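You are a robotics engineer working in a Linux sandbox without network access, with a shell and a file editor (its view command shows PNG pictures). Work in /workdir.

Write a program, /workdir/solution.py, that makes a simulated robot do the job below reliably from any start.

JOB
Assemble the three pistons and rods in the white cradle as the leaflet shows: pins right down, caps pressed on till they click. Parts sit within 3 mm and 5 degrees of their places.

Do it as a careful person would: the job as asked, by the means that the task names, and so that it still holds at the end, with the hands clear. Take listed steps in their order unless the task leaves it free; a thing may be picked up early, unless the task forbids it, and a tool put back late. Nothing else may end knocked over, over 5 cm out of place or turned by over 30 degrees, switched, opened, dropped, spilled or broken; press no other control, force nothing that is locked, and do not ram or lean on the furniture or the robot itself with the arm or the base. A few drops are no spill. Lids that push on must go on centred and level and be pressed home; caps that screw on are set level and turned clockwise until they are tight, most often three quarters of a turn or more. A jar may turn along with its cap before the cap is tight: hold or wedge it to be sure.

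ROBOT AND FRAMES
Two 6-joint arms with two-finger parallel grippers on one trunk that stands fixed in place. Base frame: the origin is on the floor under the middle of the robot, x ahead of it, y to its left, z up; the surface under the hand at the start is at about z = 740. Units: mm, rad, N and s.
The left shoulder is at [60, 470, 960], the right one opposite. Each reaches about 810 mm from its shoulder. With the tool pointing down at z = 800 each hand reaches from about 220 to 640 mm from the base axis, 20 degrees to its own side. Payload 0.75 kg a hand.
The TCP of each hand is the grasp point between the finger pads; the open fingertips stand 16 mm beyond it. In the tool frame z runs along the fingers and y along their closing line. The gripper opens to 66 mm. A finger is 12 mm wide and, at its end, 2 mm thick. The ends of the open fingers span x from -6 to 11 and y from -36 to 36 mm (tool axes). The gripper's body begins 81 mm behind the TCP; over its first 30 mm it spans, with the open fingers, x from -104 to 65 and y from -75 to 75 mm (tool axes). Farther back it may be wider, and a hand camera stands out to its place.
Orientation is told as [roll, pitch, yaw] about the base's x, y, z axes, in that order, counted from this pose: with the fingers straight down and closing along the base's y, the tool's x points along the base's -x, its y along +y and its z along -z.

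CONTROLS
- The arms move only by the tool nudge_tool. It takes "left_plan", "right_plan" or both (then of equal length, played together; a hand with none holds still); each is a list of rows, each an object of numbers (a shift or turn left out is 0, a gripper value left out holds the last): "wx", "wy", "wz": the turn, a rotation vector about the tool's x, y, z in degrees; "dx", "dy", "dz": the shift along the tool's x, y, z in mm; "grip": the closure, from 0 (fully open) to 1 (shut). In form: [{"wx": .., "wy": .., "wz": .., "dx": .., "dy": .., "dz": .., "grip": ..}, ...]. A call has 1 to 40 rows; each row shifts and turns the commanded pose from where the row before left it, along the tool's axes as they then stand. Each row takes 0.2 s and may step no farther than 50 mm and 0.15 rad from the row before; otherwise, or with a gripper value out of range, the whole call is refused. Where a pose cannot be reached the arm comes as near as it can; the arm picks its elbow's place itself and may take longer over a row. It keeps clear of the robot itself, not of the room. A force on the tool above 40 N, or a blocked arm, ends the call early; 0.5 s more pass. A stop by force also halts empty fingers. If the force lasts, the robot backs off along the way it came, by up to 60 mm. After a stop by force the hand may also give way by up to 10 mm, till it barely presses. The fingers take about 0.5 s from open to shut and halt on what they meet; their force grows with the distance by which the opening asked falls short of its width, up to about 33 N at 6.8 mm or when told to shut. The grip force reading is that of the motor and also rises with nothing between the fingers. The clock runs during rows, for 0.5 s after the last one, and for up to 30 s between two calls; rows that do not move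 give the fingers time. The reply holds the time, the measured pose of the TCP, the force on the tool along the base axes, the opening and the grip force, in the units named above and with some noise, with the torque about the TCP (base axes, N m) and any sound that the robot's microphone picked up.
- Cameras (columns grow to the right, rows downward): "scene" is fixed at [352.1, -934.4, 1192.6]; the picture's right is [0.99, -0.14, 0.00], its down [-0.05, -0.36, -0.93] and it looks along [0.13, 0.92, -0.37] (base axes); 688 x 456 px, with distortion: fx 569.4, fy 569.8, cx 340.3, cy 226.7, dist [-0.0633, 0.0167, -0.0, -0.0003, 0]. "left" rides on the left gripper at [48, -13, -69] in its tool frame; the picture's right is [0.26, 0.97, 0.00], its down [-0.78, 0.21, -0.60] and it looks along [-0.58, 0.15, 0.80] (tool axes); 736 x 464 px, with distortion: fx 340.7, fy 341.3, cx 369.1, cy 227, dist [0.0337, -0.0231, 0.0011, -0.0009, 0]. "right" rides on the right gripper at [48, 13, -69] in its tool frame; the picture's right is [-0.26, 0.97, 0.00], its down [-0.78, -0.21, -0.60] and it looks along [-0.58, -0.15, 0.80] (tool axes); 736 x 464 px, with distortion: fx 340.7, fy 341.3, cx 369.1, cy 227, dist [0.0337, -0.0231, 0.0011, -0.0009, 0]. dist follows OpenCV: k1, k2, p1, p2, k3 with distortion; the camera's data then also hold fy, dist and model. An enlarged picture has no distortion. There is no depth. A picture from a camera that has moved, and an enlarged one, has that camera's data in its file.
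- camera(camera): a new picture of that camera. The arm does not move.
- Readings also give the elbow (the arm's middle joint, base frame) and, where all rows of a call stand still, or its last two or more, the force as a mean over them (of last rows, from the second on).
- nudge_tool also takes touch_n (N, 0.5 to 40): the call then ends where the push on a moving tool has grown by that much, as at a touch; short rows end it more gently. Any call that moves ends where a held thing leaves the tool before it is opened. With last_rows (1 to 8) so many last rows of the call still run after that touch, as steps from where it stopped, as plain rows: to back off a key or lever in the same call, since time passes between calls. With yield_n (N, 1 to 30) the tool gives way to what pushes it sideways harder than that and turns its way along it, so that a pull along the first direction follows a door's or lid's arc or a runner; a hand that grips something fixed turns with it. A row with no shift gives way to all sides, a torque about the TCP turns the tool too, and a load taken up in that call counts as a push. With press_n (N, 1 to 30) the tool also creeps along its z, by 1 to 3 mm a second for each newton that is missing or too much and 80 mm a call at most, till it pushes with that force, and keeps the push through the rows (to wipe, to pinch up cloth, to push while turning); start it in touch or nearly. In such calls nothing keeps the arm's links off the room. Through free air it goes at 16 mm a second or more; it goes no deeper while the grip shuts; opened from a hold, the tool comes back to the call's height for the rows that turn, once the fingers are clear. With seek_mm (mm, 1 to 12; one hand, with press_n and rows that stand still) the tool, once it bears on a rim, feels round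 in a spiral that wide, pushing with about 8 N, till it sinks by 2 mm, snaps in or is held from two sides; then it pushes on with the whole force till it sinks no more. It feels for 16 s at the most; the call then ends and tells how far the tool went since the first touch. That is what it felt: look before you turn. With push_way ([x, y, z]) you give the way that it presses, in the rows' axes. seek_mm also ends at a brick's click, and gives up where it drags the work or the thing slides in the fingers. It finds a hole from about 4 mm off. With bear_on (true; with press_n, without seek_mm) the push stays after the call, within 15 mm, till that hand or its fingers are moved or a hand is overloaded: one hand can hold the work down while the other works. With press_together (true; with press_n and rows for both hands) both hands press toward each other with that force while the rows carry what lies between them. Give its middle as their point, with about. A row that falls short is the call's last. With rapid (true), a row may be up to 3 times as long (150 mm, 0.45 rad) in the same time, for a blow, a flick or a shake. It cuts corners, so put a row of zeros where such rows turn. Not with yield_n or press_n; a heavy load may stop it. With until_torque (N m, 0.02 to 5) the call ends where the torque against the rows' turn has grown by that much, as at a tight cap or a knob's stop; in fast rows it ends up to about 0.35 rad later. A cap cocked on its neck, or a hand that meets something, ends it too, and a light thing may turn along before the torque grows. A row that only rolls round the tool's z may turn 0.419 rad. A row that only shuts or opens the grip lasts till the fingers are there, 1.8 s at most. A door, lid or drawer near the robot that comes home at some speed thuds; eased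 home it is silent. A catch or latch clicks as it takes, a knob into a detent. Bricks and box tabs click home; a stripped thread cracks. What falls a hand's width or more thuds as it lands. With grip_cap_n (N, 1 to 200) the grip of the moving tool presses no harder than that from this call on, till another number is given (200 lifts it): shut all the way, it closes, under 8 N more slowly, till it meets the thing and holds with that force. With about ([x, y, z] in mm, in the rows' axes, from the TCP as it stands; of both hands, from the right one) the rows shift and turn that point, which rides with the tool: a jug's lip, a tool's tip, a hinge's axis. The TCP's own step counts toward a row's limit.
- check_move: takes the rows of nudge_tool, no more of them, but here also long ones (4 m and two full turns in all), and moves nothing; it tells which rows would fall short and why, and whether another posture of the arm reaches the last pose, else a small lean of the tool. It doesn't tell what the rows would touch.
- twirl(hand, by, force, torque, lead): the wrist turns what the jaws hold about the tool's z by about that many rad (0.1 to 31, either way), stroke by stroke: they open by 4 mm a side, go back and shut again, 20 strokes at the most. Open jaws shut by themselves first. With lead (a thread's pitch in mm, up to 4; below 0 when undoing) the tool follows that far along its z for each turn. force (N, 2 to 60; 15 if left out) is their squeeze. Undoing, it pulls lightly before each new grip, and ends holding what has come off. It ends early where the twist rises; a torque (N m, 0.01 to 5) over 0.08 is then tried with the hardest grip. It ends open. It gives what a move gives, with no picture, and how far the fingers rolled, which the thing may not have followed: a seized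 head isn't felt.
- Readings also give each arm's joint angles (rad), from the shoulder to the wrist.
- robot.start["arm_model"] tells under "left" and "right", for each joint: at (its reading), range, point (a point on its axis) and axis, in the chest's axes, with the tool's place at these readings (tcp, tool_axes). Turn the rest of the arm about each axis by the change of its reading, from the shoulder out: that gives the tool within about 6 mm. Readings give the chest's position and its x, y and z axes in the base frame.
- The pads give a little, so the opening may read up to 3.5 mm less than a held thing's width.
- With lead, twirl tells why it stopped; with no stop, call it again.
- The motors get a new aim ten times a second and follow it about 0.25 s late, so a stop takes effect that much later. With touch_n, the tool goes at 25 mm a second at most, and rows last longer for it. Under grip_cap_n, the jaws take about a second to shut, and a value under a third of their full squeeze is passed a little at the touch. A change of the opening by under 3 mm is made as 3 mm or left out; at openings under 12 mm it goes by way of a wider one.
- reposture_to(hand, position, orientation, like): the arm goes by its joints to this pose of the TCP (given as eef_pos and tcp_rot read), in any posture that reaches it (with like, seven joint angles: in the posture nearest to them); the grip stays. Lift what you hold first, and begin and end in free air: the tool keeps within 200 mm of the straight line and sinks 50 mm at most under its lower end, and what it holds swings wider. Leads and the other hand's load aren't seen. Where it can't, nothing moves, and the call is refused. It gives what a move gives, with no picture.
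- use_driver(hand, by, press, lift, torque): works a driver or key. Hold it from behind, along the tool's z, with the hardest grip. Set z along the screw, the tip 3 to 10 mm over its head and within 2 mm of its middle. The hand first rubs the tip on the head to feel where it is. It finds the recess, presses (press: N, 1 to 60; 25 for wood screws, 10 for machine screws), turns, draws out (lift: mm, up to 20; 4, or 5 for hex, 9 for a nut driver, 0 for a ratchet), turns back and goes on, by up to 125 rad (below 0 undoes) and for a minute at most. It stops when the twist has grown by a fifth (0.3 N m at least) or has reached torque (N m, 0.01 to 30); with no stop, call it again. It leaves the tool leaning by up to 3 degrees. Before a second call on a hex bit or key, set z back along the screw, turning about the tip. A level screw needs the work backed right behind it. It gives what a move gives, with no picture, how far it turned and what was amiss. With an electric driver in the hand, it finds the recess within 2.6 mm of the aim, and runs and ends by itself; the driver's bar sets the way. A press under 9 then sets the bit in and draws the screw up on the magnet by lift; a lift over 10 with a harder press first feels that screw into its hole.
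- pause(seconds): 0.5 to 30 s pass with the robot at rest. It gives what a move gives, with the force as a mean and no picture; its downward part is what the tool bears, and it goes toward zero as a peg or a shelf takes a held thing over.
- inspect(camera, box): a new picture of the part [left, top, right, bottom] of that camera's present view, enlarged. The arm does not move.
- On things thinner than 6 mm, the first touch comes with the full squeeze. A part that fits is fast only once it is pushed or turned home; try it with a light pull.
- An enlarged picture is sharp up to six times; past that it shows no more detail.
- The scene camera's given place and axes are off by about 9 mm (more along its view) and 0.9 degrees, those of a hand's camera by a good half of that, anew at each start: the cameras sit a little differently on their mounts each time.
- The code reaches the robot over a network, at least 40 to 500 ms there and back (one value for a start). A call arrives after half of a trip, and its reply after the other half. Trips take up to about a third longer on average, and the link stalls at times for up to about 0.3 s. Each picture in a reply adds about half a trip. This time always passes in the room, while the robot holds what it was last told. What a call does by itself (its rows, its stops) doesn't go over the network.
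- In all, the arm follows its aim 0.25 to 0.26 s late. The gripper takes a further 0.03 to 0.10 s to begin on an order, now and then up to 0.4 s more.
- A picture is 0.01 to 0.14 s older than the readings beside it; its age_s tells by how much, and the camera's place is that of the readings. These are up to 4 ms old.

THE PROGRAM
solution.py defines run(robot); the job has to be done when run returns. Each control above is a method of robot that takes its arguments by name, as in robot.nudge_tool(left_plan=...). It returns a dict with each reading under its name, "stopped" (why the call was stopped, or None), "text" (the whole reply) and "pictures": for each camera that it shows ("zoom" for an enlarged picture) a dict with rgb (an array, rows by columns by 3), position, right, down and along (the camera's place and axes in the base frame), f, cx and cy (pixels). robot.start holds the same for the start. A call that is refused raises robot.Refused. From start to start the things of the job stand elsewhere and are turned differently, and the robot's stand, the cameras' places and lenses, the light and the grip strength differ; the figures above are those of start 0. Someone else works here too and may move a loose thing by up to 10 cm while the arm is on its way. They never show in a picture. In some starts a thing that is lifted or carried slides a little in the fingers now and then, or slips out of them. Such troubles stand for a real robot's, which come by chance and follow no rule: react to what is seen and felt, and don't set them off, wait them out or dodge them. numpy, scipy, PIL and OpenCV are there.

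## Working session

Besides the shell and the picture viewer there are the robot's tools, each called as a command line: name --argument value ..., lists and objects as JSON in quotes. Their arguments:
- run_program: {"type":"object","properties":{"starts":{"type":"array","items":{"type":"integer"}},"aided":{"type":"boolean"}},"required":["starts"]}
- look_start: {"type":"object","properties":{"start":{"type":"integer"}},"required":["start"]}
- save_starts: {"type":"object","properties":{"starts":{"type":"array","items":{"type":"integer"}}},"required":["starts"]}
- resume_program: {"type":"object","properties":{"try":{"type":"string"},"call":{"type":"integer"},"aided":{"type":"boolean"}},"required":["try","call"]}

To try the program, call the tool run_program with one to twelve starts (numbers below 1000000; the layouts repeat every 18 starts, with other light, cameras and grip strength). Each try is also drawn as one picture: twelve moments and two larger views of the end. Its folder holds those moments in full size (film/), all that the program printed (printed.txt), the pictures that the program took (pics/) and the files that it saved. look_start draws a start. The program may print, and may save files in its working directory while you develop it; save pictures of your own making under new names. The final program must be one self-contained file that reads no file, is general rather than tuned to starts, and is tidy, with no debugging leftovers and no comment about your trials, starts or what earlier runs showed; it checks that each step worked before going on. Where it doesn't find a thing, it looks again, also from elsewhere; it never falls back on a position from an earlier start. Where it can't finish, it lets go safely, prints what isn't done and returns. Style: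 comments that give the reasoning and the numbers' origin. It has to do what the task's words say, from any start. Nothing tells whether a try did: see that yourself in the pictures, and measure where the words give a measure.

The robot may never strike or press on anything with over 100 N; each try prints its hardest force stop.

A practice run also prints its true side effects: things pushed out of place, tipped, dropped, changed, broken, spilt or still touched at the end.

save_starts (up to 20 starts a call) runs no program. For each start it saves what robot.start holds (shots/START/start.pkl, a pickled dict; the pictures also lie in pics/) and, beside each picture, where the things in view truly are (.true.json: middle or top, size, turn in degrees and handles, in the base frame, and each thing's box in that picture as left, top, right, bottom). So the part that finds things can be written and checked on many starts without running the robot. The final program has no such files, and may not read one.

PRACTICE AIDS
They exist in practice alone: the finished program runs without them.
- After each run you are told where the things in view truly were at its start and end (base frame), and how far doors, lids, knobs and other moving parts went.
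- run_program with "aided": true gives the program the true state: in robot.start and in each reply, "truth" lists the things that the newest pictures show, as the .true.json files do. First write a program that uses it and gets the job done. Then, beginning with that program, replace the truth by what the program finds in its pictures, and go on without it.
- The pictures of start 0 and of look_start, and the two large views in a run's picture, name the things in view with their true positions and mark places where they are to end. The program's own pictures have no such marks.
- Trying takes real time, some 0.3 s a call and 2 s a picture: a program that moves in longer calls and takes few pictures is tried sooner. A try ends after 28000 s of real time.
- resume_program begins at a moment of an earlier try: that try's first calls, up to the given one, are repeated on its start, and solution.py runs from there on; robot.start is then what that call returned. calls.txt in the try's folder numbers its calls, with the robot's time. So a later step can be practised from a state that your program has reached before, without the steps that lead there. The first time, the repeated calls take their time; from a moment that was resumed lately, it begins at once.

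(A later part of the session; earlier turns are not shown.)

View /tmp/m.png

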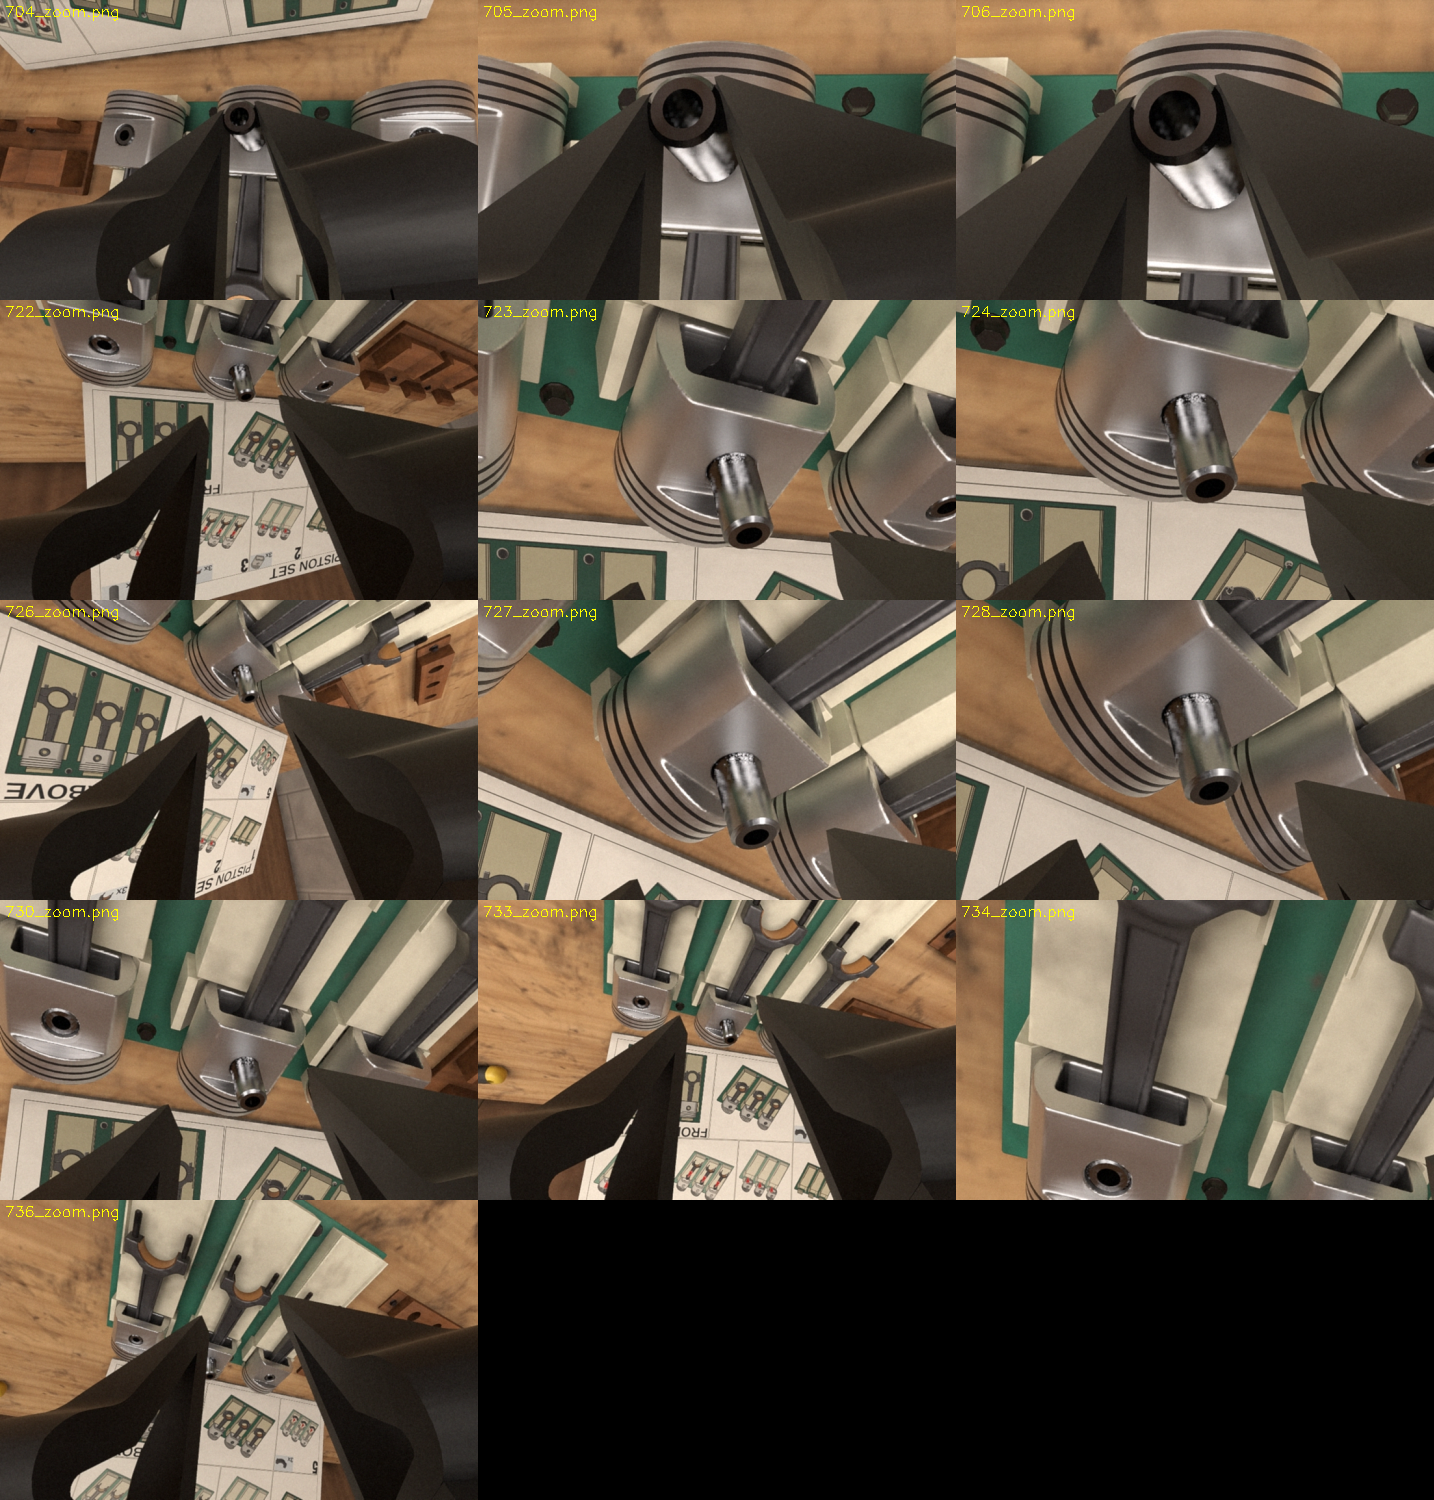

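```bash
cd /workdir && cat sol/d_vision.py sol/c_models.py; cat runs/059_start175/pics/724_zoom.json; cat dev.py
```

```text
# ------------------------------------------------------------------------------------------------------- fitting shapes
# Everything is measured by laying a model's edges on the edges in a picture.

class View:
    """A picture without distortion."""

    def __init__(self, picture):
        self.rgb = np.asarray(picture["rgb"], np.float32)
        self.f, self.centre = float(picture["f"]), np.array([picture["cx"], picture["cy"]], float)
        self.size = np.array(self.rgb.shape[1::-1])
        self.blurs = {}

    def project(self, P):
        return self.f * P[..., :2] / np.maximum(P[..., 2:], 1.0) + self.centre

    def rays(self, uv):
        return np.c_[(uv - self.centre) / self.f, np.ones(len(uv))]

    def grid(self):
        """Every third pixel: colours by row and column, and their places as one list."""
        rgb = self.blurred(1)[::3, ::3]
        return rgb, 3.0 * np.indices(rgb.shape[:2]).reshape(2, -1).T[:, ::-1]

    def inside(self, uv, margin=3):
        return ((uv > margin) & (uv < self.size - 1 - margin)).all(-1)

    def blurred(self, stride):
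        if stride not in self.blurs:
            self.blurs[stride] = cv2.GaussianBlur(self.rgb, (0, 0), 0.8 * stride)
        return self.blurs[stride]

    def sample(self, uv, stride):
        u, v = np.moveaxis(uv.astype(np.float32), -1, 0)
        return cv2.remap(self.blurred(stride), u, v, cv2.INTER_LINEAR, borderMode=cv2.BORDER_REPLICATE)


class Shot:
    """The views from one place of a camera, and the fingers that stand in them."""

    def __init__(self, at, views, fingers):
        self.pose, self.views, self.fingers = at, views, fingers

    def placed(self, bodies):
        """The bodies as (model, pose in the camera's axes); the fingers come last."""
        return [(b.model, inv(self.pose) @ b.pose) for b in bodies] + [self.fingers]

    def ring(self, at, radius):
        """Points of a circle round a pose's z axis, in the camera's axes."""
        return apply(inv(self.pose) @ at, laid(arc(radius), 2, 0))

    def tone(self, at, radius):
        """The logarithms of the colours along such a circle."""
        view = self.views[-1]
        return np.log(view.sample(view.project(self.ring(at, radius))[None], 1)[0] + 7)


def cast(placed, rays):
    """Depth, material, normal and index of what each ray meets first; where it meets nothing, the table."""
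    n = len(rays)
    depth, stuff, normal, owner = np.full(n, 1e4), np.full(n, WOOD), np.zeros((n, 3)), np.full(n, -1)
    ways = rays / np.linalg.norm(rays, axis=1, keepdims=True)
    for k, (model, T) in enumerate(placed):
        mine = np.flatnonzero(np.linalg.norm(np.cross(ways, apply(T, model.middle)), axis=1) < model.radius)
        if not len(mine):
            continue
        P, N = apply(T, model.tris), model.normal @ T[:3, :3].T
        off = (N * P[:, 0]).sum(1)
        facing = np.flatnonzero((off < 0) & (P[..., 2].max(1) > 1))
        walls = np.cross(np.roll(P[facing], 1, 1), P[facing]).astype(np.float32)
        R = rays[mine].astype(np.float32)
        r, t = np.nonzero((R @ walls[:, 0].T <= 0) & (R @ walls[:, 1].T <= 0) & (R @ walls[:, 2].T <= 0))
        r, t = mine[r], facing[t]
        z = off[t] / np.minimum((rays[r] * N[t]).sum(1), -1e-9)
        order = np.argsort(-z)
        order = order[z[order] < depth[r[order]]]
        r, t = r[order], t[order]
        depth[r], stuff[r], normal[r], owner[r] = z[order], model.stuff[t], N[t], k
    return depth, stuff, normal, owner


class Outline:
    """Points on those edges of placed[k] that show in a view, with the material on either side."""

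    def __init__(self, view, placed, k, most=400):
        model, T = placed[k]
        A, B = apply(T, model.start), apply(T, model.start + model.piece)
        front = np.einsum("ij,ikj->ik", inv(T)[:3, 3] - model.start, model.flanks) > 0
        ua, ub = view.project(A), view.project(B)
        drawn = ((front[:, 0] != front[:, 1]) | (model.sharp & front[:, 0])) & (A[:, 2] > 15)
        length = np.linalg.norm(ub - ua, axis=1) * drawn * (view.inside(ua) | view.inside(ub))
        run = np.cumsum(length)
        step = max(3.0, run[-1] / (2 * most))
        marks = np.arange(step / 2, run[-1], step)
        i = np.searchsorted(run, marks)
        P = model.start[i] + model.piece[i] * (1 - (run[i] - marks) / length[i])[:, None]
        uv, z = view.project(apply(T, P)), apply(T, P)[:, 2]
        across = (ub - ua)[i][:, ::-1] * (1, -1) / length[i][:, None]
        hits = cast(placed, view.rays(np.r_[uv, uv - across, uv + across]))
        depth, stuff, normal, owner = (a.reshape(3, len(P), *a.shape[1:]) for a in hits)
        # Where two solids of a model meet flush there is nothing to see.
        flush = ((stuff[1] == stuff[2]) & ((normal[1] * normal[2]).sum(1) > 0.85)
                 & (np.abs(depth[1] - depth[2]) < 2 + 8 * z / view.f))
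        seen = view.inside(uv, 6) & (depth[0] > z - 0.4) & (owner[1:] == k).any(0) & ~flush
        self.points, self.across, self.stuff = P[seen], across[seen], stuff[1:, seen].T
        self.border = (owner[1] != owner[2])[seen]
        self.shown = seen.sum() * step * np.median(z) / view.f if seen.any() else 0.0     # mm of edge


def likeness(rgb, stuff):
    """How well colours suit materials, 0 to 1; by hue wherever light and exposure may change."""
    total = rgb.sum(-1) + 12
    warm, green = (rgb[..., 0] - rgb[..., 2]) / total, (rgb[..., 1] - rgb[..., 0]) / total
    grey = ramp(warm, 0.22, 0.15) * ramp(green, -0.12, -0.06)
    table = {WOOD: ramp(total, 60, 140) * (0.5 + 0.5 * ramp(warm, 0.06, 0.12)), WHITE: grey * ramp(total, 150, 250),
             GREEN: ramp(green, 0.02, 0.08), IRON: 0.3 + 0.7 * grey, COPPER: ramp(warm, 0.02, 0.15),
             SHINY: np.ones_like(warm), BLACK: ramp(total, 520, 350), BROWN: ramp(warm, 0.08, 0.16),
             FINGER: ramp(total, 360, 260)}
    return np.choose(np.broadcast_to(stuff, warm.shape), [table[k] for k in sorted(table)])


def colour_steps():
    """For each pair of materials, the way that the colour goes from one to the other; zero where it's not sure."""
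    usual = {WOOD: (190, 140, 95), WHITE: (230, 222, 195), GREEN: (55, 120, 95), IRON: (90, 86, 88),
             COPPER: (170, 95, 40), BLACK: (25, 22, 20), BROWN: (105, 62, 38), FINGER: (35, 30, 25)}
    steps = np.zeros((9, 9, 3))
    for a, b in itertools.product(usual, repeat=2):
        steps[a, b] = np.subtract(usual[b], usual[a])
    for warm in (WOOD, BROWN, COPPER):      # iron may shine brighter than these, but never warmer
        steps[IRON, warm], steps[warm, IRON] = (1, 0, -1), (-1, 0, 1)
    for dark in (BLACK, FINGER):
        steps[dark, SHINY], steps[SHINY, dark] = 1, -1
    return steps


STEPS = colour_steps()


def match(view, outline, uv, sigma):
    """For each outline point, how many pixels across it the likeliest edge lies, and its worth from 0 to 1."""
    stride = 1 if sigma < 4 else 2 if sigma < 10 else 4
    reach = int(np.ceil(2.5 * sigma / stride)) + 2
    offsets = np.arange(-reach - 3, reach + 4) * stride
    line = uv[:, None] + offsets[None, :, None] * outline.across[:, None]
    I = view.sample(line, stride)
    slope = (I[:, 4:-2] - I[:, 2:-4]) / 2
    a, b = outline.stuff.T
    strength = np.linalg.norm(slope, axis=2) * ((slope * STEPS[a, b][:, None]).sum(2) >= 0)
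    suits = likeness(I[:, :-6], a[:, None]) * likeness(I[:, 6:], b[:, None]) * view.inside(line[:, 3:-3])
    lo, mid, hi = strength[:, :-2], strength[:, 1:-1], strength[:, 2:]
    # The grain of the pictures gives slopes of up to about 2.5 grey levels a pixel.
    worth = ((mid >= lo) & (mid > hi) & (mid > 2.5)) * mid / (mid + 8) * suits[:, 1:-1]
    offsets = offsets[4:-4]
    i, j = np.arange(len(uv)), np.argmax(worth * np.exp(-0.5 * (offsets / (sigma + 0.5)) ** 2), 1)
    peak = 0.5 * (lo - hi)[i, j] / np.minimum((lo - 2 * mid + hi)[i, j], -1e-6)
    return offsets[j] + stride * np.clip(peak, -0.5, 0.5), worth[i, j]


class Fit:
    """Moves a camera and bodies till the modelled edges lie on the pictured ones.

    loose: {shot or body: how far off it may be, as a spread or covariance in its own axes}; marks: bodies that
    stay, but whose edges hold the camera; scene: all bodies, for what hides what; reach: how far off the edges may
    lie, in mm. Afterwards, by body: share (of its visible edges that were found) and shown (mm of them); by shot or
    body: doubt (the covariance of its pose). A right pose has a share of 0.6 to 0.9, as some edges have no contrast;
    a wrong one finds about 0.35 by chance.
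    """

    def __init__(self, shot, loose, marks, scene, reach):
        self.slot = {item: slice(6 * i, 6 * i + 6) for i, item in enumerate(loose)}
        first = {item: item.pose for item in loose}
        prior = np.linalg.inv(block_diag(*(c if c.ndim == 2 else np.diag(c ** 2) for c in loose.values())))
        traced = [b for b in scene if b in loose or b in marks]
        # The search narrows by a third each round, to the 0.2 mm by which the models' sharp edges are off.
        rounds = int(np.log(reach / 0.2) / 0.4) + 3
        for n in range(rounds):
            if n in (0, rounds // 2, rounds - 2):
                outlines = [(shot, view, body, Outline(view, shot.placed(scene), scene.index(body)))
                            for view in shot.views for body in traced]
                outlines = [o for o in outlines if len(o[3].points) >= 5]
            rows = [self.rows(*o, max(0.2, reach * np.exp(-0.4 * n))) for o in outlines]
            J, r, worth = (np.concatenate(a) for a in zip(*rows, (np.zeros((0, len(prior))), [], [])))
            off, x = np.concatenate([gap(first[item], item.pose) for item in loose]), np.zeros(len(prior))
            for _ in range(5):
                # Wrong matches lose their weight; ten neighbouring points count as one measurement.
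                weight = worth / (1 + 2 * (r - J @ x) ** 2) ** 2 / 10
                info = J.T @ (J * weight[:, None])
                x = np.linalg.solve(info + prior, J.T @ (weight * r) - prior @ off)
            for item in loose:
                item.pose = item.pose @ twist(x[self.slot[item]])
        covariance = np.linalg.inv(info + prior)
        self.doubt = {item: covariance[s, s] for item, s in self.slot.items()}
        self.shown, found = {b: 0.0 for b in traced}, {b: 0.0 for b in traced}
        for (_, _, body, outline), (J, r, worth) in zip(outlines, rows):
            self.shown[body] += outline.shown
            found[body] += outline.shown * np.mean((worth > 0.15) & (np.abs(r - J @ x) < 1.5))
        self.share = {b: found[b] / max(self.shown[b], 1e-9) for b in traced}
        self.outlines, self.last = outlines, rows  # dev

    def rows(self, shot, view, body, outline, reach):
        """One outline's equations, in units of the search's width."""
        T = inv(shot.pose) @ body.pose
        P, n = apply(T, outline.points), outline.across
        sigma = np.clip(reach * view.f / np.median(P[:, 2]), 0.8, 40)
        r, worth = match(view, outline, view.project(P), sigma)
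        g = view.f / P[:, 2:] * np.c_[n, -(n * P[:, :2]).sum(1) / P[:, 2]]
        J = np.zeros((len(P), 6 * len(self.slot)))
        if shot in self.slot:
            J[:, self.slot[shot]] = -np.c_[g, np.cross(P, g)]
        if body in self.slot:
            g = g @ T[:3, :3]
            J[:, self.slot[body]] = np.c_[g, np.cross(outline.points, g)]
        return J / sigma, r / sigma, worth


def search(shot, model, poses, reach, scene=(), keep=4, blur=1.2, heed=np.ones((1, 1))):
    """Slides the model, at each of the poses, up to reach mm across the shot's last view; the best few poses.

    An edge counts for a place as far as it runs the same way as the model's edge, and against it where it
    crosses, so that clutter adds up to nothing. The picture is shrunk to pixels of a 40th of the model's radius, and
    its edges are smeared over blur of these, which has to be the more the rougher the poses are. heed is a map of
    how much the edges count.
    """
    view, others = shot.views[-1], shot.placed(scene)
    depth = apply(inv(shot.pose) @ poses[0], model.middle)[2]
    scale = np.clip(40 * depth / (view.f * model.radius), 0.02, 1)
    small = cv2.GaussianBlur(cv2.resize(view.rgb, None, fx=scale, fy=scale, interpolation=cv2.INTER_AREA), (0, 0), 0.7)
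    slope = (cv2.Sobel(small, -1, 1, 0) + 1j * cv2.Sobel(small, -1, 0, 1)) / 8
    field = (slope ** 2).sum(2)
    field = field / (np.abs(field) + 60) * cv2.resize(heed, field.shape[::-1])
    m = int(reach * view.f * scale / max(depth, 20)) + 1
    field = np.pad(cv2.GaussianBlur(np.dstack([field.real, field.imag]).astype(np.float32), (0, 0), blur),
                   ((m + 1, m + 1), (m + 1, m + 1), (0, 0)))
    found = []
    for T in poses:
        local = inv(shot.pose) @ T
        outline = Outline(view, [(model, local)] + others, 0, 150)
        if len(outline.points) < 15:
            continue
        uv = np.round((view.project(apply(local, outline.points)) + 0.5) * scale - 0.5).astype(int) + 1
        way = (outline.across @ (1, 1j)) ** 2 * np.where(outline.border, 1.0, 0.5)
        score = sum(field[v:v + 2 * m + 1, u:u + 2 * m + 1] @ np.float32([w.real, w.imag])
                    for (u, v), w in zip(uv, way))
        v, u = np.unravel_index(np.argmax(score), score.shape)
        middle = apply(local, model.middle)
        slide = np.array([u - m, v - m, 0]) / scale * middle[2] / view.f
        found.append((score[v, u] / np.sqrt(len(uv)), shot.pose @ shift(*slide) @ local))
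    return [T for _, T in sorted(found, key=lambda f: -f[0])[:keep]]


# ----------------------------------------------------------------------------------------------------------- the things
# All sizes are in mm and were measured in enlarged pictures, by fitting these shapes to them.
# Cradle axes: x along the lanes, 0 where they end at the seats; y = 0 on the middle lane; z = 0 on the table.

PITCH = 90.0        # from lane to lane
LANE = 28.06        # height of a lane's top
AXIS = 37.7         # height of a seated piston's axis
FLAT = 19.8         # from the piston's axis to its flats
POCKET = 9.55       # from the piston's axis to the floor and the roof of the pocket that takes the rod's eye
BORE = 22.0         # from the piston's skirt end to its pin hole
HALF = 8.3          # half the thickness of rod and cap
SPAN = 105.3        # from the rod's split face to its eye


def seat(foot, stuff):
    """The trough and the end stop that hold a piston, as they stand on the cradle."""
    half = [(36, foot), (36, 28.4), (30.8, 28.4), (21.4, 17.5)]
    return [prism(half + [(-y, z) for y, z in half[::-1]], 0, 0.3, 33, stuff),
            prism([(53.2, foot), (62.8, foot), (62.8, 31.4), (56, 31.4), (53.2, 26)], 1, -20, 20, stuff)]


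def cradle_model():
    """A bolted green plate with three lanes. Each has low lips that guide rod and cap, and ends in a seat."""
    lip = prism([(28.46, LANE - 1), (32, LANE - 1), (32, LANE + 3.4), (30.4, LANE + 3.4), (28.46, LANE + 0.5)],
                0, -163.2, -55.5, WHITE)
    lane = [box(-163.2, 0, -32, 32, 7, LANE, WHITE)] + paired([lip]) + seat(7, WHITE)
    bolts = [lathe([(6, 7), (5, 11)], 2, BLACK, (x, 45), 12) for x in (-153.2, 55.9)]
    plate = box(-168.4, 67.2, -134.8, 134.8, 0, 7, GREEN)
    return Model([plate] + lane + paired(moved(lane, (0, PITCH, 0)) + bolts))


def piston_model():
    """x along the axis, from the skirt end to the crown; z up the pin hole, from the clip that stops the pin."""
    wide = np.sqrt(29 ** 2 - FLAT ** 2)
    corners = np.array([(0, -wide), (34.6, -wide), (34.6, wide), (0, wide)]) - (BORE, 0)
    a = np.sort(np.r_[np.linspace(-np.pi, np.pi, 24, endpoint=False) + 0.01, np.arctan2(corners[:, 1], corners[:, 0])])
    way = np.c_[np.cos(a), np.sin(a)]
    rim = way * (np.where(way > 0, corners[2], corners[0]) / way).min(1, keepdims=True) + (BORE, 0)
    hole = way * 8.1 + (BORE, 0)
    wall = loft([laid(rim, 2, POCKET), laid(rim, 2, FLAT), laid(hole, 2, FLAT), laid(hole, 2, POCKET)], SHINY, True)
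    end = np.degrees(np.arcsin(FLAT / 29))
    cheek = prism(np.r_[arc(29, -end, end, 9), [(21, FLAT), (21, -FLAT)]], 0, 0, 34.6, SHINY)
    bands = [34.6] + [37.55 + 4.78 * i + w for i in range(3) for w in (0, 1.4)] + [51.7]
    crown = lathe([(29, x) for x in bands], 0, [SHINY, BLACK] * 3 + [SHINY])
    clip = lathe([(8.1, -FLAT + 0.3), (8.1, -18), (6, -18), (6, -FLAT + 0.3)], 2, IRON, (BORE, 0), 16, True)
    return Model(paired([wall], 2) + paired([cheek]) + [crown, clip])


def half_bearing(boss):
    """Half of the big end with its shell; x from the split face into the metal."""
    end = np.degrees(np.arcsin(boss / 23.5))
    iron = np.r_[[(27.25, 0), (27.25, boss)], arc(23.5, end, 180 - end, 11), [(-27.25, boss), (-27.25, 0)],
                 arc(16.7, 180, 0, 15)]
    shell = np.r_[arc(16.7, 0, 180, 15), arc(15.5, 180, 0, 15)]
    return [prism(iron[:, ::-1], 2, -8.1, 8.1, IRON), prism(shell[:, ::-1], 2, -HALF, HALF, COPPER)]


def rod_model():
    """x from the split face to the eye."""
    shank = prism([(19, -10.1), (SPAN - 10, -7.2), (SPAN - 10, 7.2), (19, 10.1)], 2, -5.4, 5.4, IRON)
    eye = lathe([(11.6, -8), (11.6, 8), (8.2, 8), (8.2, -8)], 2, IRON, (SPAN, 0), 24, True)
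    stud = lathe([(1.8, -21.1), (2.8, -19.9), (2.8, 1)], 0, IRON, (21.65, 0), 12)
    return Model(half_bearing(13.4) + [shank, eye] + paired([stud]))


def finger_solids(opening):
    """Tool axes. The fingers toe in by 5.6 degrees, so that only their ends are the opening apart."""
    side = np.array([(-0.7, 15.6), (9.1, 15.6), (18, -27.3), (20.1, -37.8), (27.6, -45.6), (30.5, -52), (28, -59),
                     (20, -63), (-20, -63), (-26, -55), (-21.9, -43.9)])
    inner, outer = laid(side, 1, 0.098 * (15.6 - side[:, 1])), laid(side, 1, 2.2 + 0.416 * (15.6 - side[:, 1]))
    outer[:, 1] = np.minimum(outer[:, 1], 25)
    return paired(moved([loft([inner, outer], FINGER), box(-22, 20, 7, 24, -81, -62, FINGER)], (0, opening / 2, 0)))


def hand_model(side, opening):
    """Fingers, rail, motor, the plate on the back, and the camera on its stalk."""
    camera = prism([(65.5, -79.5), (56.5, -67.3), (44.3, -76.5), (53.5, -88.7)], 1, -10, 10, FINGER)
    hand = Model(finger_solids(opening) + moved([camera, box(0, 55, -5, 5, -95, -85, FINGER)], (0, -14 * side, 0))
                 + [box(-30, 24, -75, 75, -111, -81, FINGER), box(-45, 35, -35, 35, -210, -111, FINGER),
                    prism([(-30, -111), (-58, -85), (-111, -85), (-111, -124), (-30, -150)], 1, -30, 30, FINGER)])
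    # Away from the fingers' ends, a skin point every 12 mm is enough, as nothing on the table is thinner.
    cells = np.where(hand.skin[:, 2:] > -20, hand.skin, 12 * np.round(hand.skin / 12))
    hand.skin = hand.skin[np.unique(cells, axis=0, return_index=True)[1]]
    return hand


CRADLE, PISTON, ROD = cradle_model(), piston_model(), rod_model()
CAP = Model(moved(half_bearing(13.1), flip=(-1, 1, 1)))     # x = 0 on the split face, the metal behind it
PIN = Model([lathe([(4, -19), (6.3, -19), (7.5, -17.8), (7.5, 17.8), (6.3, 19), (4, 19)], 2,
                   [SHINY] * 5 + [BLACK], n=24, hollow=True)])
# A piston's or pin's share of its rack, in the part's own axes.
PISTON_RACK = Model(moved(seat(5, BROWN) + [box(-6, 68, -45, 45, -2, 5, BROWN)], (0, 0, -AXIS)))
PIN_RACK = Model([box(-13, 13, -40, 40, -23, -5, BROWN)])
# The robot's trunk, with the 25 mm that the arms keep from it.
TRUNK = Body(Model([box(-150, 195, -600, 600, 0, 860, FINGER)]), np.eye(4))
# The leaflet leans back at about 50 degrees, just behind the cradle.
LEAFLET, LEAFLET_PLACE = Model([box(0, 350, -260, 260, -4, 0, WHITE)]), pose(ry(-0.9), (80, -10, 0))


{"position": [519.5, -96.1, 913.6], "right": [-0.3846, 0.9056, 0.1787], "down": [0.3992, -0.0114, 0.9168], "along": [0.8323, 0.4239, -0.3571], "f": 965.2, "cx": 359.4, "cy": 511.5, "age_s": 0.04}

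# ---- development only
import pickle, time, traceback, os, warnings; warnings.filterwarnings('ignore', 'Gimbal')
np.set_printoptions(precision=2, suppress=True, linewidth=190)
DEG = spread(1, 180 / np.pi)
NCALL = [0]; DROP = {}; DROPS = []; RNG = []; SEED = 0
_call = Cell.call
def call(self, control, **a):
    arm = next((x for x in getattr(self, 'arms', []) if x.name + '_plan' in a), None)
    if DROP and arm and arm.load and arm.opening > 5 and len(a[arm.name + '_plan']) >= 6 and DROPS.count(arm.load.kind) < DROP.get(arm.load.kind.name, 0):
        RNG[:] = RNG or [np.random.default_rng(int(abs(sum(self.robot.start['left_eef_pos'] + self.robot.start['right_ft_force'])) * 10) + SEED)]
        if RNG[0].random() < 0.15:     # a test of the recovery: the hand lets go on its way
            rows = a[arm.name + '_plan']; rows = rows[:RNG[0].integers(2, len(rows))]; DROPS.append(arm.load.kind)
            r = _call(self, control, **{arm.name + '_plan': rows[:-1] + [dict(rows[-1], grip=max(0, 1 - (arm.opening + 12) / 66)), {'dx': 0}, {'dx': 0}, {'dx': 0}, {'dx': 0}, {'dx': 0}, {'grip': 1}]}); NCALL[0] += 1
            log('TEST DROP', arm.load.kind.name, arm.tool[:3, 3], arm.opening); r['stopped'] = 'test drop ' + arm.load.kind.name
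            return r
    r = _call(self, control, **a); NCALL[0] += 1
    known = ('t:', 'left_', 'right_', 'chest', 'stops so far', 'left joints', 'right joints')
    if control != 'inspect':
        extra = [l for l in r['text'].split('\n') if l and not l.startswith(known)]
        if extra: log('TEXT', extra)
    return r
Cell.call = call
def overlay(fit, gamma=0.8):
    ims = {}
    for (shot, view, body, o), (J, r, w) in zip(fit.outlines, fit.last):
        im = ims.setdefault(id(view), np.ascontiguousarray((255 * np.clip(view.rgb / 255, 0, 1) ** gamma).astype(np.uint8)[..., ::-1]))
        uv = view.project(apply(inv(shot.pose) @ body.pose, o.points))
        for u, ok in zip(uv, (w > 0.15) & (np.abs(r) < 1.5)): cv2.circle(im, tuple((u * 16).astype(int).tolist()), 16, (255, 0, 0) if ok else (0, 0, 255), -1, cv2.LINE_AA, 4)
    return list(ims.values())
def save_fit(fit, tag):
    for i, im in enumerate(overlay(fit)): cv2.imwrite(f'o{NCALL[0]:04d}_{tag}_{i}.jpg', im, [cv2.IMWRITE_JPEG_QUALITY, 85])
def report(cell, sights):
    print('cradle', cell.cradle.pose[:3, 3], np.degrees(heading(cell.cradle.pose)).round(2))
    for arm in cell.arms:
        E = np.array([gap(cell.cradle.pose @ s[2] @ inv(arm.mount), forward(arm.side, s[1] + arm.offset)) * DEG for s in sights if s[0] is arm])
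        print(arm.name, len(E), 'off', (arm.offset * 1000).round(), 'mount', arm.mount[:3, 3], 'rms', np.sqrt((E ** 2).mean(0)), 'sag', (arm.sag * 1000).round())
def pack(shot):
    return dict(pose=shot.pose.copy(), views=[dict(rgb=v.rgb.astype(np.uint8), f=v.f, cx=v.centre[0], cy=v.centre[1]) for v in shot.views], mount=inv(shot.fingers[1]), opening=2 * shot.fingers[0].boxes[0, 0, 1])
RECS = set(); SURVEYED = []; LOG = None; LOOKS = {}; TROUBLES = []
def log(*a):
    global LOG
    LOG = LOG or open('log.txt', 'w'); print(f'[{NCALL[0]}]', *a, file=LOG, flush=True)
def pp(T):
    return '%s %s' % (T[:3, 3].round(1), np.degrees(Rotation.from_matrix(T[:3, :3]).as_euler('xyz')).round(1))
def NOTE(what, *a):
    if what == 'recognise':
        fit, part, place, merit = a
        log('rec', part.kind.name, place.round(), 'askew %d share %.2f shown %d merit %.2f' % (part.askew, fit.share[part], fit.shown[part], merit), pp(part.pose))
        if merit > 0.4: save_fit(fit, 'rec_%s_%02d' % (part.kind.name, merit * 100))
        if fit.outlines and len(RECS) < 60 and NCALL[0] not in RECS and SURVEYED:
            RECS.add(NCALL[0]); pickle.dump(dict(shot=pack(fit.outlines[0][0]), place=place, state=state(SURVEYED[0])), open(f'rec{NCALL[0]:04d}.pkl', 'wb'))
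    elif what == 'hunt':
        shot, scene = a; metal = strange(shot, scene)[0]; im = np.ascontiguousarray(shot.views[0].rgb.astype(np.uint8)[..., ::-1])
        m = cv2.resize(metal.astype(np.uint8), im.shape[1::-1], interpolation=cv2.INTER_NEAREST); m = m - cv2.erode(m, np.ones((3, 3)))
        im[m > 0] = (255, 0, 255); cv2.imwrite(f'o{NCALL[0]:04d}_hunt.jpg', im)
        log('hunt', [(p[0][:2].round().tolist(), round(p[1]), p[3]) for p in patches(shot, scene) if p[1] > 40])
    elif what == 'look':
        fit, before = a
        for b in fit.share:
            log('look', getattr(getattr(b, 'kind', None), 'name', 'cradle'), 'share %.2f shown %d' % (fit.share[b], fit.shown[b]), pp(b.pose), 'moved', gap(before[b], b.pose) * DEG if b in before else '', 'sd', np.sqrt(np.diag(fit.doubt[b])) * DEG if b in fit.doubt else '')
        LOOKS[NCALL[0]] = LOOKS.get(NCALL[0], -1) + 1; save_fit(fit, 'look' + 'abcdefghijklmnopqrstuvwxyz'[LOOKS[NCALL[0]]] * (LOOKS[NCALL[0]] > 0))
        if min(fit.share.values()) < 0.62 and not LOOKS[NCALL[0]]: pickle.dump(dict(shots=[pack(s) for s in {id(o[0]): o[0] for o in fit.outlines}.values()], bodies=[(getattr(getattr(b, 'kind', None), 'name', 'cradle'), before.get(b), b.pose) for b in fit.share]), open(f'look{NCALL[0]:04d}.pkl', 'wb'))
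    else:
        log(what, *a)
        if what == 'TROUBLE': TROUBLES.append('%d %s' % (NCALL[0], str(a[0]).split(': ')[-1][:40]))
def checkpoint(cell, tag):
    SURVEYED[:] = [cell]
    pickle.dump(state(cell), open(f'ck_{NCALL[0]:04d}_{tag}.pkl', 'wb')); log('checkpoint', tag)
def state(cell):
    return dict(n=NCALL[0], cradle=cell.cradle.pose, racks=[(r.model is PIN_RACK, r.pose) for r in cell.racks], parts=[(KINDS.index(p.kind), p.pose, p.lane) for p in cell.parts],
             arms=[dict({k: getattr(a, k) for k in ('mount', 'offset', 'way', 'sag', 'friction', 'aim', 'hold')}, load=cell.parts.index(a.load) if a.load else None, lens={k: (v if k != 'rgb' else np.zeros(v.shape, np.uint8)) for k, v in a.lens.items()}) for a in cell.arms])
def restore(cls, robot, f):
    S = pickle.load(open(f, 'rb')); cell = cls.__new__(cls); NCALL[0] = S['n']
    cell.robot, cell.reading, cell.heard, cell.cradle = robot, robot.start, '', None
    cell.place_cradle(S['cradle']); cell.racks = [Body(PIN_RACK if k else PISTON_RACK, T) for k, T in S['racks']]; cell.parts = []; cell.arms = []; cell.falls = []
    for k, T, lane in S['parts']:
        cell.parts.append(Part(KINDS[k], T)); cell.parts[-1].lane = lane; cell.parts[-1].clicked = lane is not None and k == 3; cell.parts[-1].place = inv(cell.cradle.pose) @ T
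    for name, d in zip(SIDE, S['arms']):
        a = Arm.__new__(Arm); a.__dict__.update(d); a.cell, a.name, a.side, a.hands, a.ahead = cell, name, SIDE[name], {}, np.zeros(3)
        a.load = None if d['load'] is None else cell.parts[d['load']]; cell.arms.append(a)
    return cell
def desc(G): return 'x%3.0f z%3.0f lean%3.0f roll%3.0f' % (*apply(G, TIP)[::2], np.degrees(np.arctan2(G[0, 2], -G[2, 2])), np.degrees(np.arcsin(G[2, 1]))) + ' spun' * int(G[1, 1] < 0)
```

```bash
cd /workdir && cat sol/e_arm.py | sed -n 1,140p; cat sol/g_kinds.py
```

```text
# -------------------------------------------------------------------------------------------------------------- one arm

class Trouble(Exception):
    """A step went wrong in a way that a new look and a new try may mend."""


# By how much a joint comes to rest beside its aim (rad): sag, and friction against the way it last went. These are
# the means of slow moves to and fro; each arm goes on to learn its own.
SAG = np.array([0, 22, 7, 0, 2, 0]) / 1000
FRICTION = np.array([5.5, 16, 7, 3, 2, 4]) / 1000
STIFFNESS = np.array([80, 250, 250, 45, 90, 30]) * 1000     # N mm a radian: the joints' torque over their lag in pushes
TIP = np.array([4.2, 0, 15.6])          # between the fingers' ends, in the tool's axes
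CORNER = np.array([-0.7, 0, 15.6])      # of their ends, the one that leads when the camera is on the low side


def camera_pose(picture):
    axes = np.c_[picture["right"], picture["down"], picture["along"]]
    return pose(Rotation.from_matrix(axes).as_matrix(), picture["position"])


class Arm:
    """Takes and tells true poses: the readings are off by an angle at each joint, which calibrate() finds."""

    def __init__(self, cell, name):
        self.cell, self.name, self.side = cell, name, SIDE[name]
        self.lens = cell.robot.start["pictures"][name]
        self.mount = inv(self.read_pose()) @ camera_pose(self.lens)
        self.offset, self.way = np.zeros(6), np.zeros(6)    # way: in which each joint went last
        self.ahead = np.zeros(3)                            # by how much the tool has fallen short of its last steps
        self.sag, self.friction = SAG.copy(), FRICTION.copy()
        self.load = self.hold = None                        # the part in the fingers, and its pose in the tool's axes
        self.source = None                                  # the tool's pose when it gripped that part
        self.aim = self.read_joints() - self.sag            # the commanded joint angles
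        self.hands = {}

    def read(self, what):
        return self.cell.reading[f"{self.name}_{what}"]

    def read_pose(self):
        return pose(Rotation.from_euler("xyz", self.read("tcp_rot")).as_matrix() @ DOWN, self.read("eef_pos"))

    def read_joints(self):
        """From the pose, which reads ten times finer than the joints' own readings."""
        return backward(self.side, self.read_pose())

    @property
    def joints(self):
        return self.read_joints() + self.offset

    @property
    def tool(self):
        return forward(self.side, self.joints)

    @property
    def opening(self):
        return self.read("gripper_width")

    def hand(self, opening=None):
        """Models of the fingers alone and of the whole hand."""
        opening = round(2 * (self.opening if opening is None else opening)) / 2
        if opening not in self.hands:
            self.hands[opening] = Model(finger_solids(opening)), hand_model(self.side, opening)
        return self.hands[opening]

    def body(self):
        return Body(self.hand()[1], self.tool)

    def ease(self, T):
        """How far (rad) the joints at this pose stay from their limits and from a straight elbow or wrist."""
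        q = (backward(self.side, T) - self.offset).T
        elbow = q[2] + min(0, self.offset[2]) - BEND
        return np.min([elbow, q[4], 2.2 - q[4], 0.2 + 4 * (1.22 - q[1]), 2.2 - abs(q[3]), 3.05 - abs(q[5])], axis=0)

    # ----------------------------------------------------------------------------------------------------------- moving

    def take_up(self):
        """Sets the commanded pose outright to where the arm is; rows are only steps from it."""
        self.aim = self.read_joints() - self.sag
        self.way[:] = 0
        T = forward(self.side, self.aim)
        turn = Rotation.from_matrix(T[:3, :3] @ DOWN).as_euler("xyz")
        self.cell.call("reposture_to", hand=self.name, position=T[:3, 3].tolist(), orientation=turn.tolist())

    def send(self, aims, grip=None):
        """Commands these joint aims, one row each; steps that might be too long for a row are split."""
        aims = [q for a, b in zip([self.aim, *aims], aims)
                for q in np.linspace(a, b, int(distance(*(forward(self.side, e) for e in (a, b))) / 40) + 2)[1:]]
        for first in range(0, len(aims), 40):
            batch = aims[first:first + 40]
            poses = [forward(self.side, q) for q in [self.aim, *batch]]
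            steps = [gap(A, B) * spread(1, 180 / np.pi) for A, B in zip(poses, poses[1:])]
            rows = [dict(zip(("dx", "dy", "dz", "wx", "wy", "wz"), step.round(5).tolist())) for step in steps]
            if grip is not None:
                rows[0]["grip"] = float(grip)
            reply = self.cell.call("nudge_tool", **{self.name + "_plan": rows})
            stopped = reply["stopped"] or "out of reach" * ("out of reach" in reply["text"])
            self.aim = batch[-1]
            if self.load:
                self.load.pose = self.tool @ self.hold
            if stopped:
                self.take_up()
                raise Trouble(f"the {self.name} arm was stopped: {stopped}")

    def open_to(self, opening):
        self.send([self.aim], grip=1 - opening / 66)

    def bend(self, q, force, point):
        """By how much the joints' aims must lead for the tool to bear with a force at one of its points."""
        return force @ jacobian(self.side, q, apply(forward(self.side, q), point))[:3] / STIFFNESS

    def neutral(self, q):
        """The aim at which the joints, with the load that they carry, would stay at q even without friction."""
        aim = q - self.offset - self.sag
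        if self.load:
            aim = aim + self.bend(q, np.array([0, 0, self.load.kind.weight]), apply(self.hold, self.load.kind.centre))
        return aim

    def relax(self):
        """Takes all push off the tool, which then stays where it is when the fingers open."""
        neutral = self.neutral(self.joints)
        if (np.abs(self.aim - neutral) > self.friction + 0.01).any():
            self.send([neutral + np.clip(self.aim - neutral, -0.5 * self.friction, 0.5 * self.friction)])

    def follow(self, path, speed):
        """Goes through true joint vectors, at up to speed mm a row, easing in and out."""
        start = self.joints
        path = np.array([start, *path])
        poses = [forward(self.side, q) for q in path]
        legs = [distance(A, B) + 1e-6 for A, B in zip(poses, poses[1:])]
        run = np.r_[0, np.cumsum(legs)]
        n = int(np.ceil(1.6 * run[-1] / speed))
        marks = run[-1] * (1 - np.cos(np.pi * np.arange(n + 1) / n)) / 2
        rows = np.array([np.interp(marks, run, column) for column in path.T]).T
        aims, self.ahead = [], np.zeros(3)
        for step, q in zip(np.diff(rows, axis=0), rows[1:]):
            self.way = np.clip(self.way + step / 0.001, -1, 1)
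            aims.append(self.neutral(q) + self.way * self.friction)
        self.send(aims)
        # What the joints that went far enough fell short by tells their sag at this posture.
        moved_far = np.abs(path[-1] - path[max(0, len(path) - 4)]) > 0.02
# ----------------------------------------------------------------------------------------------- the four kinds of part

FLIP = [np.eye(3), rx(np.pi)]
QUARTER = np.pi / 2


def pinches(width, cost, point, depth, step=5, roll=0.0):
    """Grasps from all round a closing line that runs along y, or is rolled from it about x.

    A grasp is the tool's pose in the part's axes, the width between the fingers and a cost. The fingers' ends go
    past the point by depth: as they toe in, they hold a round thing only if they reach beyond its widest line.
    """
    for angle in np.radians(np.arange(-180, 180, step)):
        yield pose(rx(roll) @ lean(0, angle), point) @ shift(-TIP[0], 0, depth - TIP[2]), width, cost


def piston_pinches():
    """Across the skirt or the crown, with the camera on either side; the nearer the centre of mass, the better."""
    for spin, x, roll, depth in itertools.product((0, np.pi), (6, 16, 30, 43), (-0.26, -0.13, 0, 0.13, 0.26), (7, 4)):
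        cost = abs(x - 34) / 200 + abs(roll) / 3 + (7 - depth) / 40
        for G, width, _ in pinches(58, cost, (x, 0, 0), depth, 4, roll):
            yield G @ pose(rz(spin)), width, cost
    for roll in np.radians(np.arange(0, 360, 15)):      # only the crown is round all the way
        if abs(np.sin(roll)) > 0.3:
            yield from pinches(58, 0.25, (42, 0, 0), 5, 10, roll)


def pin_pinches():
    """By the upper end. A pin that has rolled up against something can only be taken between its two ends."""
    for depth, cost in ((5, 0), (1.5, 0.2)):
        yield from (grasp for grasp in pinches(15, cost, (0, 0, 13), depth) if grasp[0][2, 2] < -0.3)
    for roll in (0, -0.25, 0.25):
        yield next(pinches(38, 0.3 + abs(roll), (0, 0, 0), 2, roll=QUARTER + roll))


def rod_pinches():
    """As near to a rod's centre of mass as the fingers' lean lets them come without meeting the big end."""
    big_end, fingers = Body(Model(half_bearing(13.4)), np.eye(4)), Model(finger_solids(19)).skin
    for x in (41, 47, 55):
        for G, width, cost in pinches(19, (x - 41) / 70, (x, 0, 0), 2):
            if big_end.distance(apply(G, fingers)).min() > -1:
                yield G, width, cost + 0.15 * abs(G[0, 2])
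    yield from pinches(55, 0.7, (7, 0, 0), 0, 10)       # across the big end, where the shank can't be got at


def cap_pinches():
    """Between its two ends, high enough to clear the lanes' lips. One that stands on an end is taken by its faces."""
    yield from pinches(55, 0, (-6, 0, 0), -2)
    for point in laid(arc(20, 120, 240, 5), 2, 0):
        yield from pinches(2 * HALF, 0.3, point, 4, 10, QUARTER)


class Kind:
    """weight (N) and centre of mass; home: its pose in its lane's axes; turns: those that leave it looking the same;
    laid: its pose over the table as it is laid out; rests: how it may lie on a level top, first as it is set down;
    tumbles: how it may lie after a fall; patch: the least and the most bare metal that it shows (mm2); grasps: see
    pinches."""

    def __init__(self, name, model, weight, centre, home, turns, laid, rests, tumbles, patch, grasps):
        self.name, self.model, self.weight, self.centre, self.home = name, model, weight, centre, home
        self.turns, self.rests = np.array([pose(R) for R in turns]), [resting(model, R) for R in rests]
        self.laid, self.tumbles, self.patch, self.grasps = laid, tumbles, patch, list(grasps)


class Part(Body):
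    """askew: it lies in no known way; unsure: it isn't known which of a piston's flats has the clip; missed: tool
    poses at which work on it went wrong; lane and place (in the cradle's axes): where it has been seen to sit."""

    def __init__(self, kind, at, askew=False):
        super().__init__(kind.model, at)
        self.kind, self.askew, self.unsure, self.missed = kind, askew, False, []
        self.lane, self.place, self.presses, self.clicked = None, None, 0, False


def resting(model, R):
    """The model turned so, its middle over the origin and its lowest point on z = 0."""
    T = pose(R) @ shift(*-model.middle)
    return shift(z=-apply(T, model.tris.reshape(-1, 3))[:, 2].min()) @ T


def attitudes(radius, steepest=1.0, rolls=9):
    """Turns that take a part's x axis all ways and roll it through a half turn, in steps of 10 mm at its ends."""
    step = 10 / radius
    rises = [a for a in np.linspace(-QUARTER, QUARTER, 2 * round(QUARTER / step) + 1) if abs(np.sin(a)) <= steepest]
    return [rz(a) @ ry(rise) @ rx(roll) for rise in rises
            for a in np.linspace(0, 2 * np.pi, int(2 * np.pi * np.cos(rise) / step) + 1, endpoint=False)
            for roll in np.arange(rolls) * np.pi / rolls]


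# On a level top a piston tips back from its crown on to the edge of its skirt.
TIPPED = ry(-np.arctan2(29 - FLAT, 35))

PISTONS = Kind("piston", PISTON, weight=2.3, centre=(31, 0, 0), home=shift(0.6, 0, AXIS), turns=[np.eye(3)],
               laid=shift(-26, 0, AXIS + 1), rests=(TIPPED, TIPPED @ FLIP[1], ry(QUARTER), ry(-QUARTER)),
               tumbles=attitudes(32), patch=(900, 6000), grasps=piston_pinches())
RODS = Kind("rod", ROD, weight=2.2, centre=(42, 0, 0), home=shift(0.6 + BORE - SPAN, 0, LANE + HALF), turns=FLIP,
            laid=resting(ROD, np.eye(3)), rests=[np.eye(3)],
            tumbles=attitudes(65, 0.45, 6), patch=(1100, 6000), grasps=rod_pinches())
PINS = Kind("pin", PIN, weight=0.35, centre=(0, 0, 0), home=shift(0.6 + BORE, 0, AXIS + 0.3),
            turns=[R @ rz(a) for R in FLIP for a in np.radians(np.arange(0, 360, 15))],
            laid=shift(z=23), rests=(np.eye(3), ry(QUARTER)),
            tumbles=[R @ ry(QUARTER) for R in attitudes(40, rolls=1) if R[2, 0] > -0.01],
            patch=(40, 900), grasps=pin_pinches())
CAPS = Kind("cap", CAP, weight=0.45, centre=(-10, 0, 0), home=RODS.home, turns=FLIP,
            laid=resting(CAP, np.eye(3)), rests=(np.eye(3), ry(QUARTER), ry(-QUARTER)),
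            tumbles=attitudes(30), patch=(350, 1900), grasps=cap_pinches())
KINDS = PISTONS, RODS, PINS, CAPS
```

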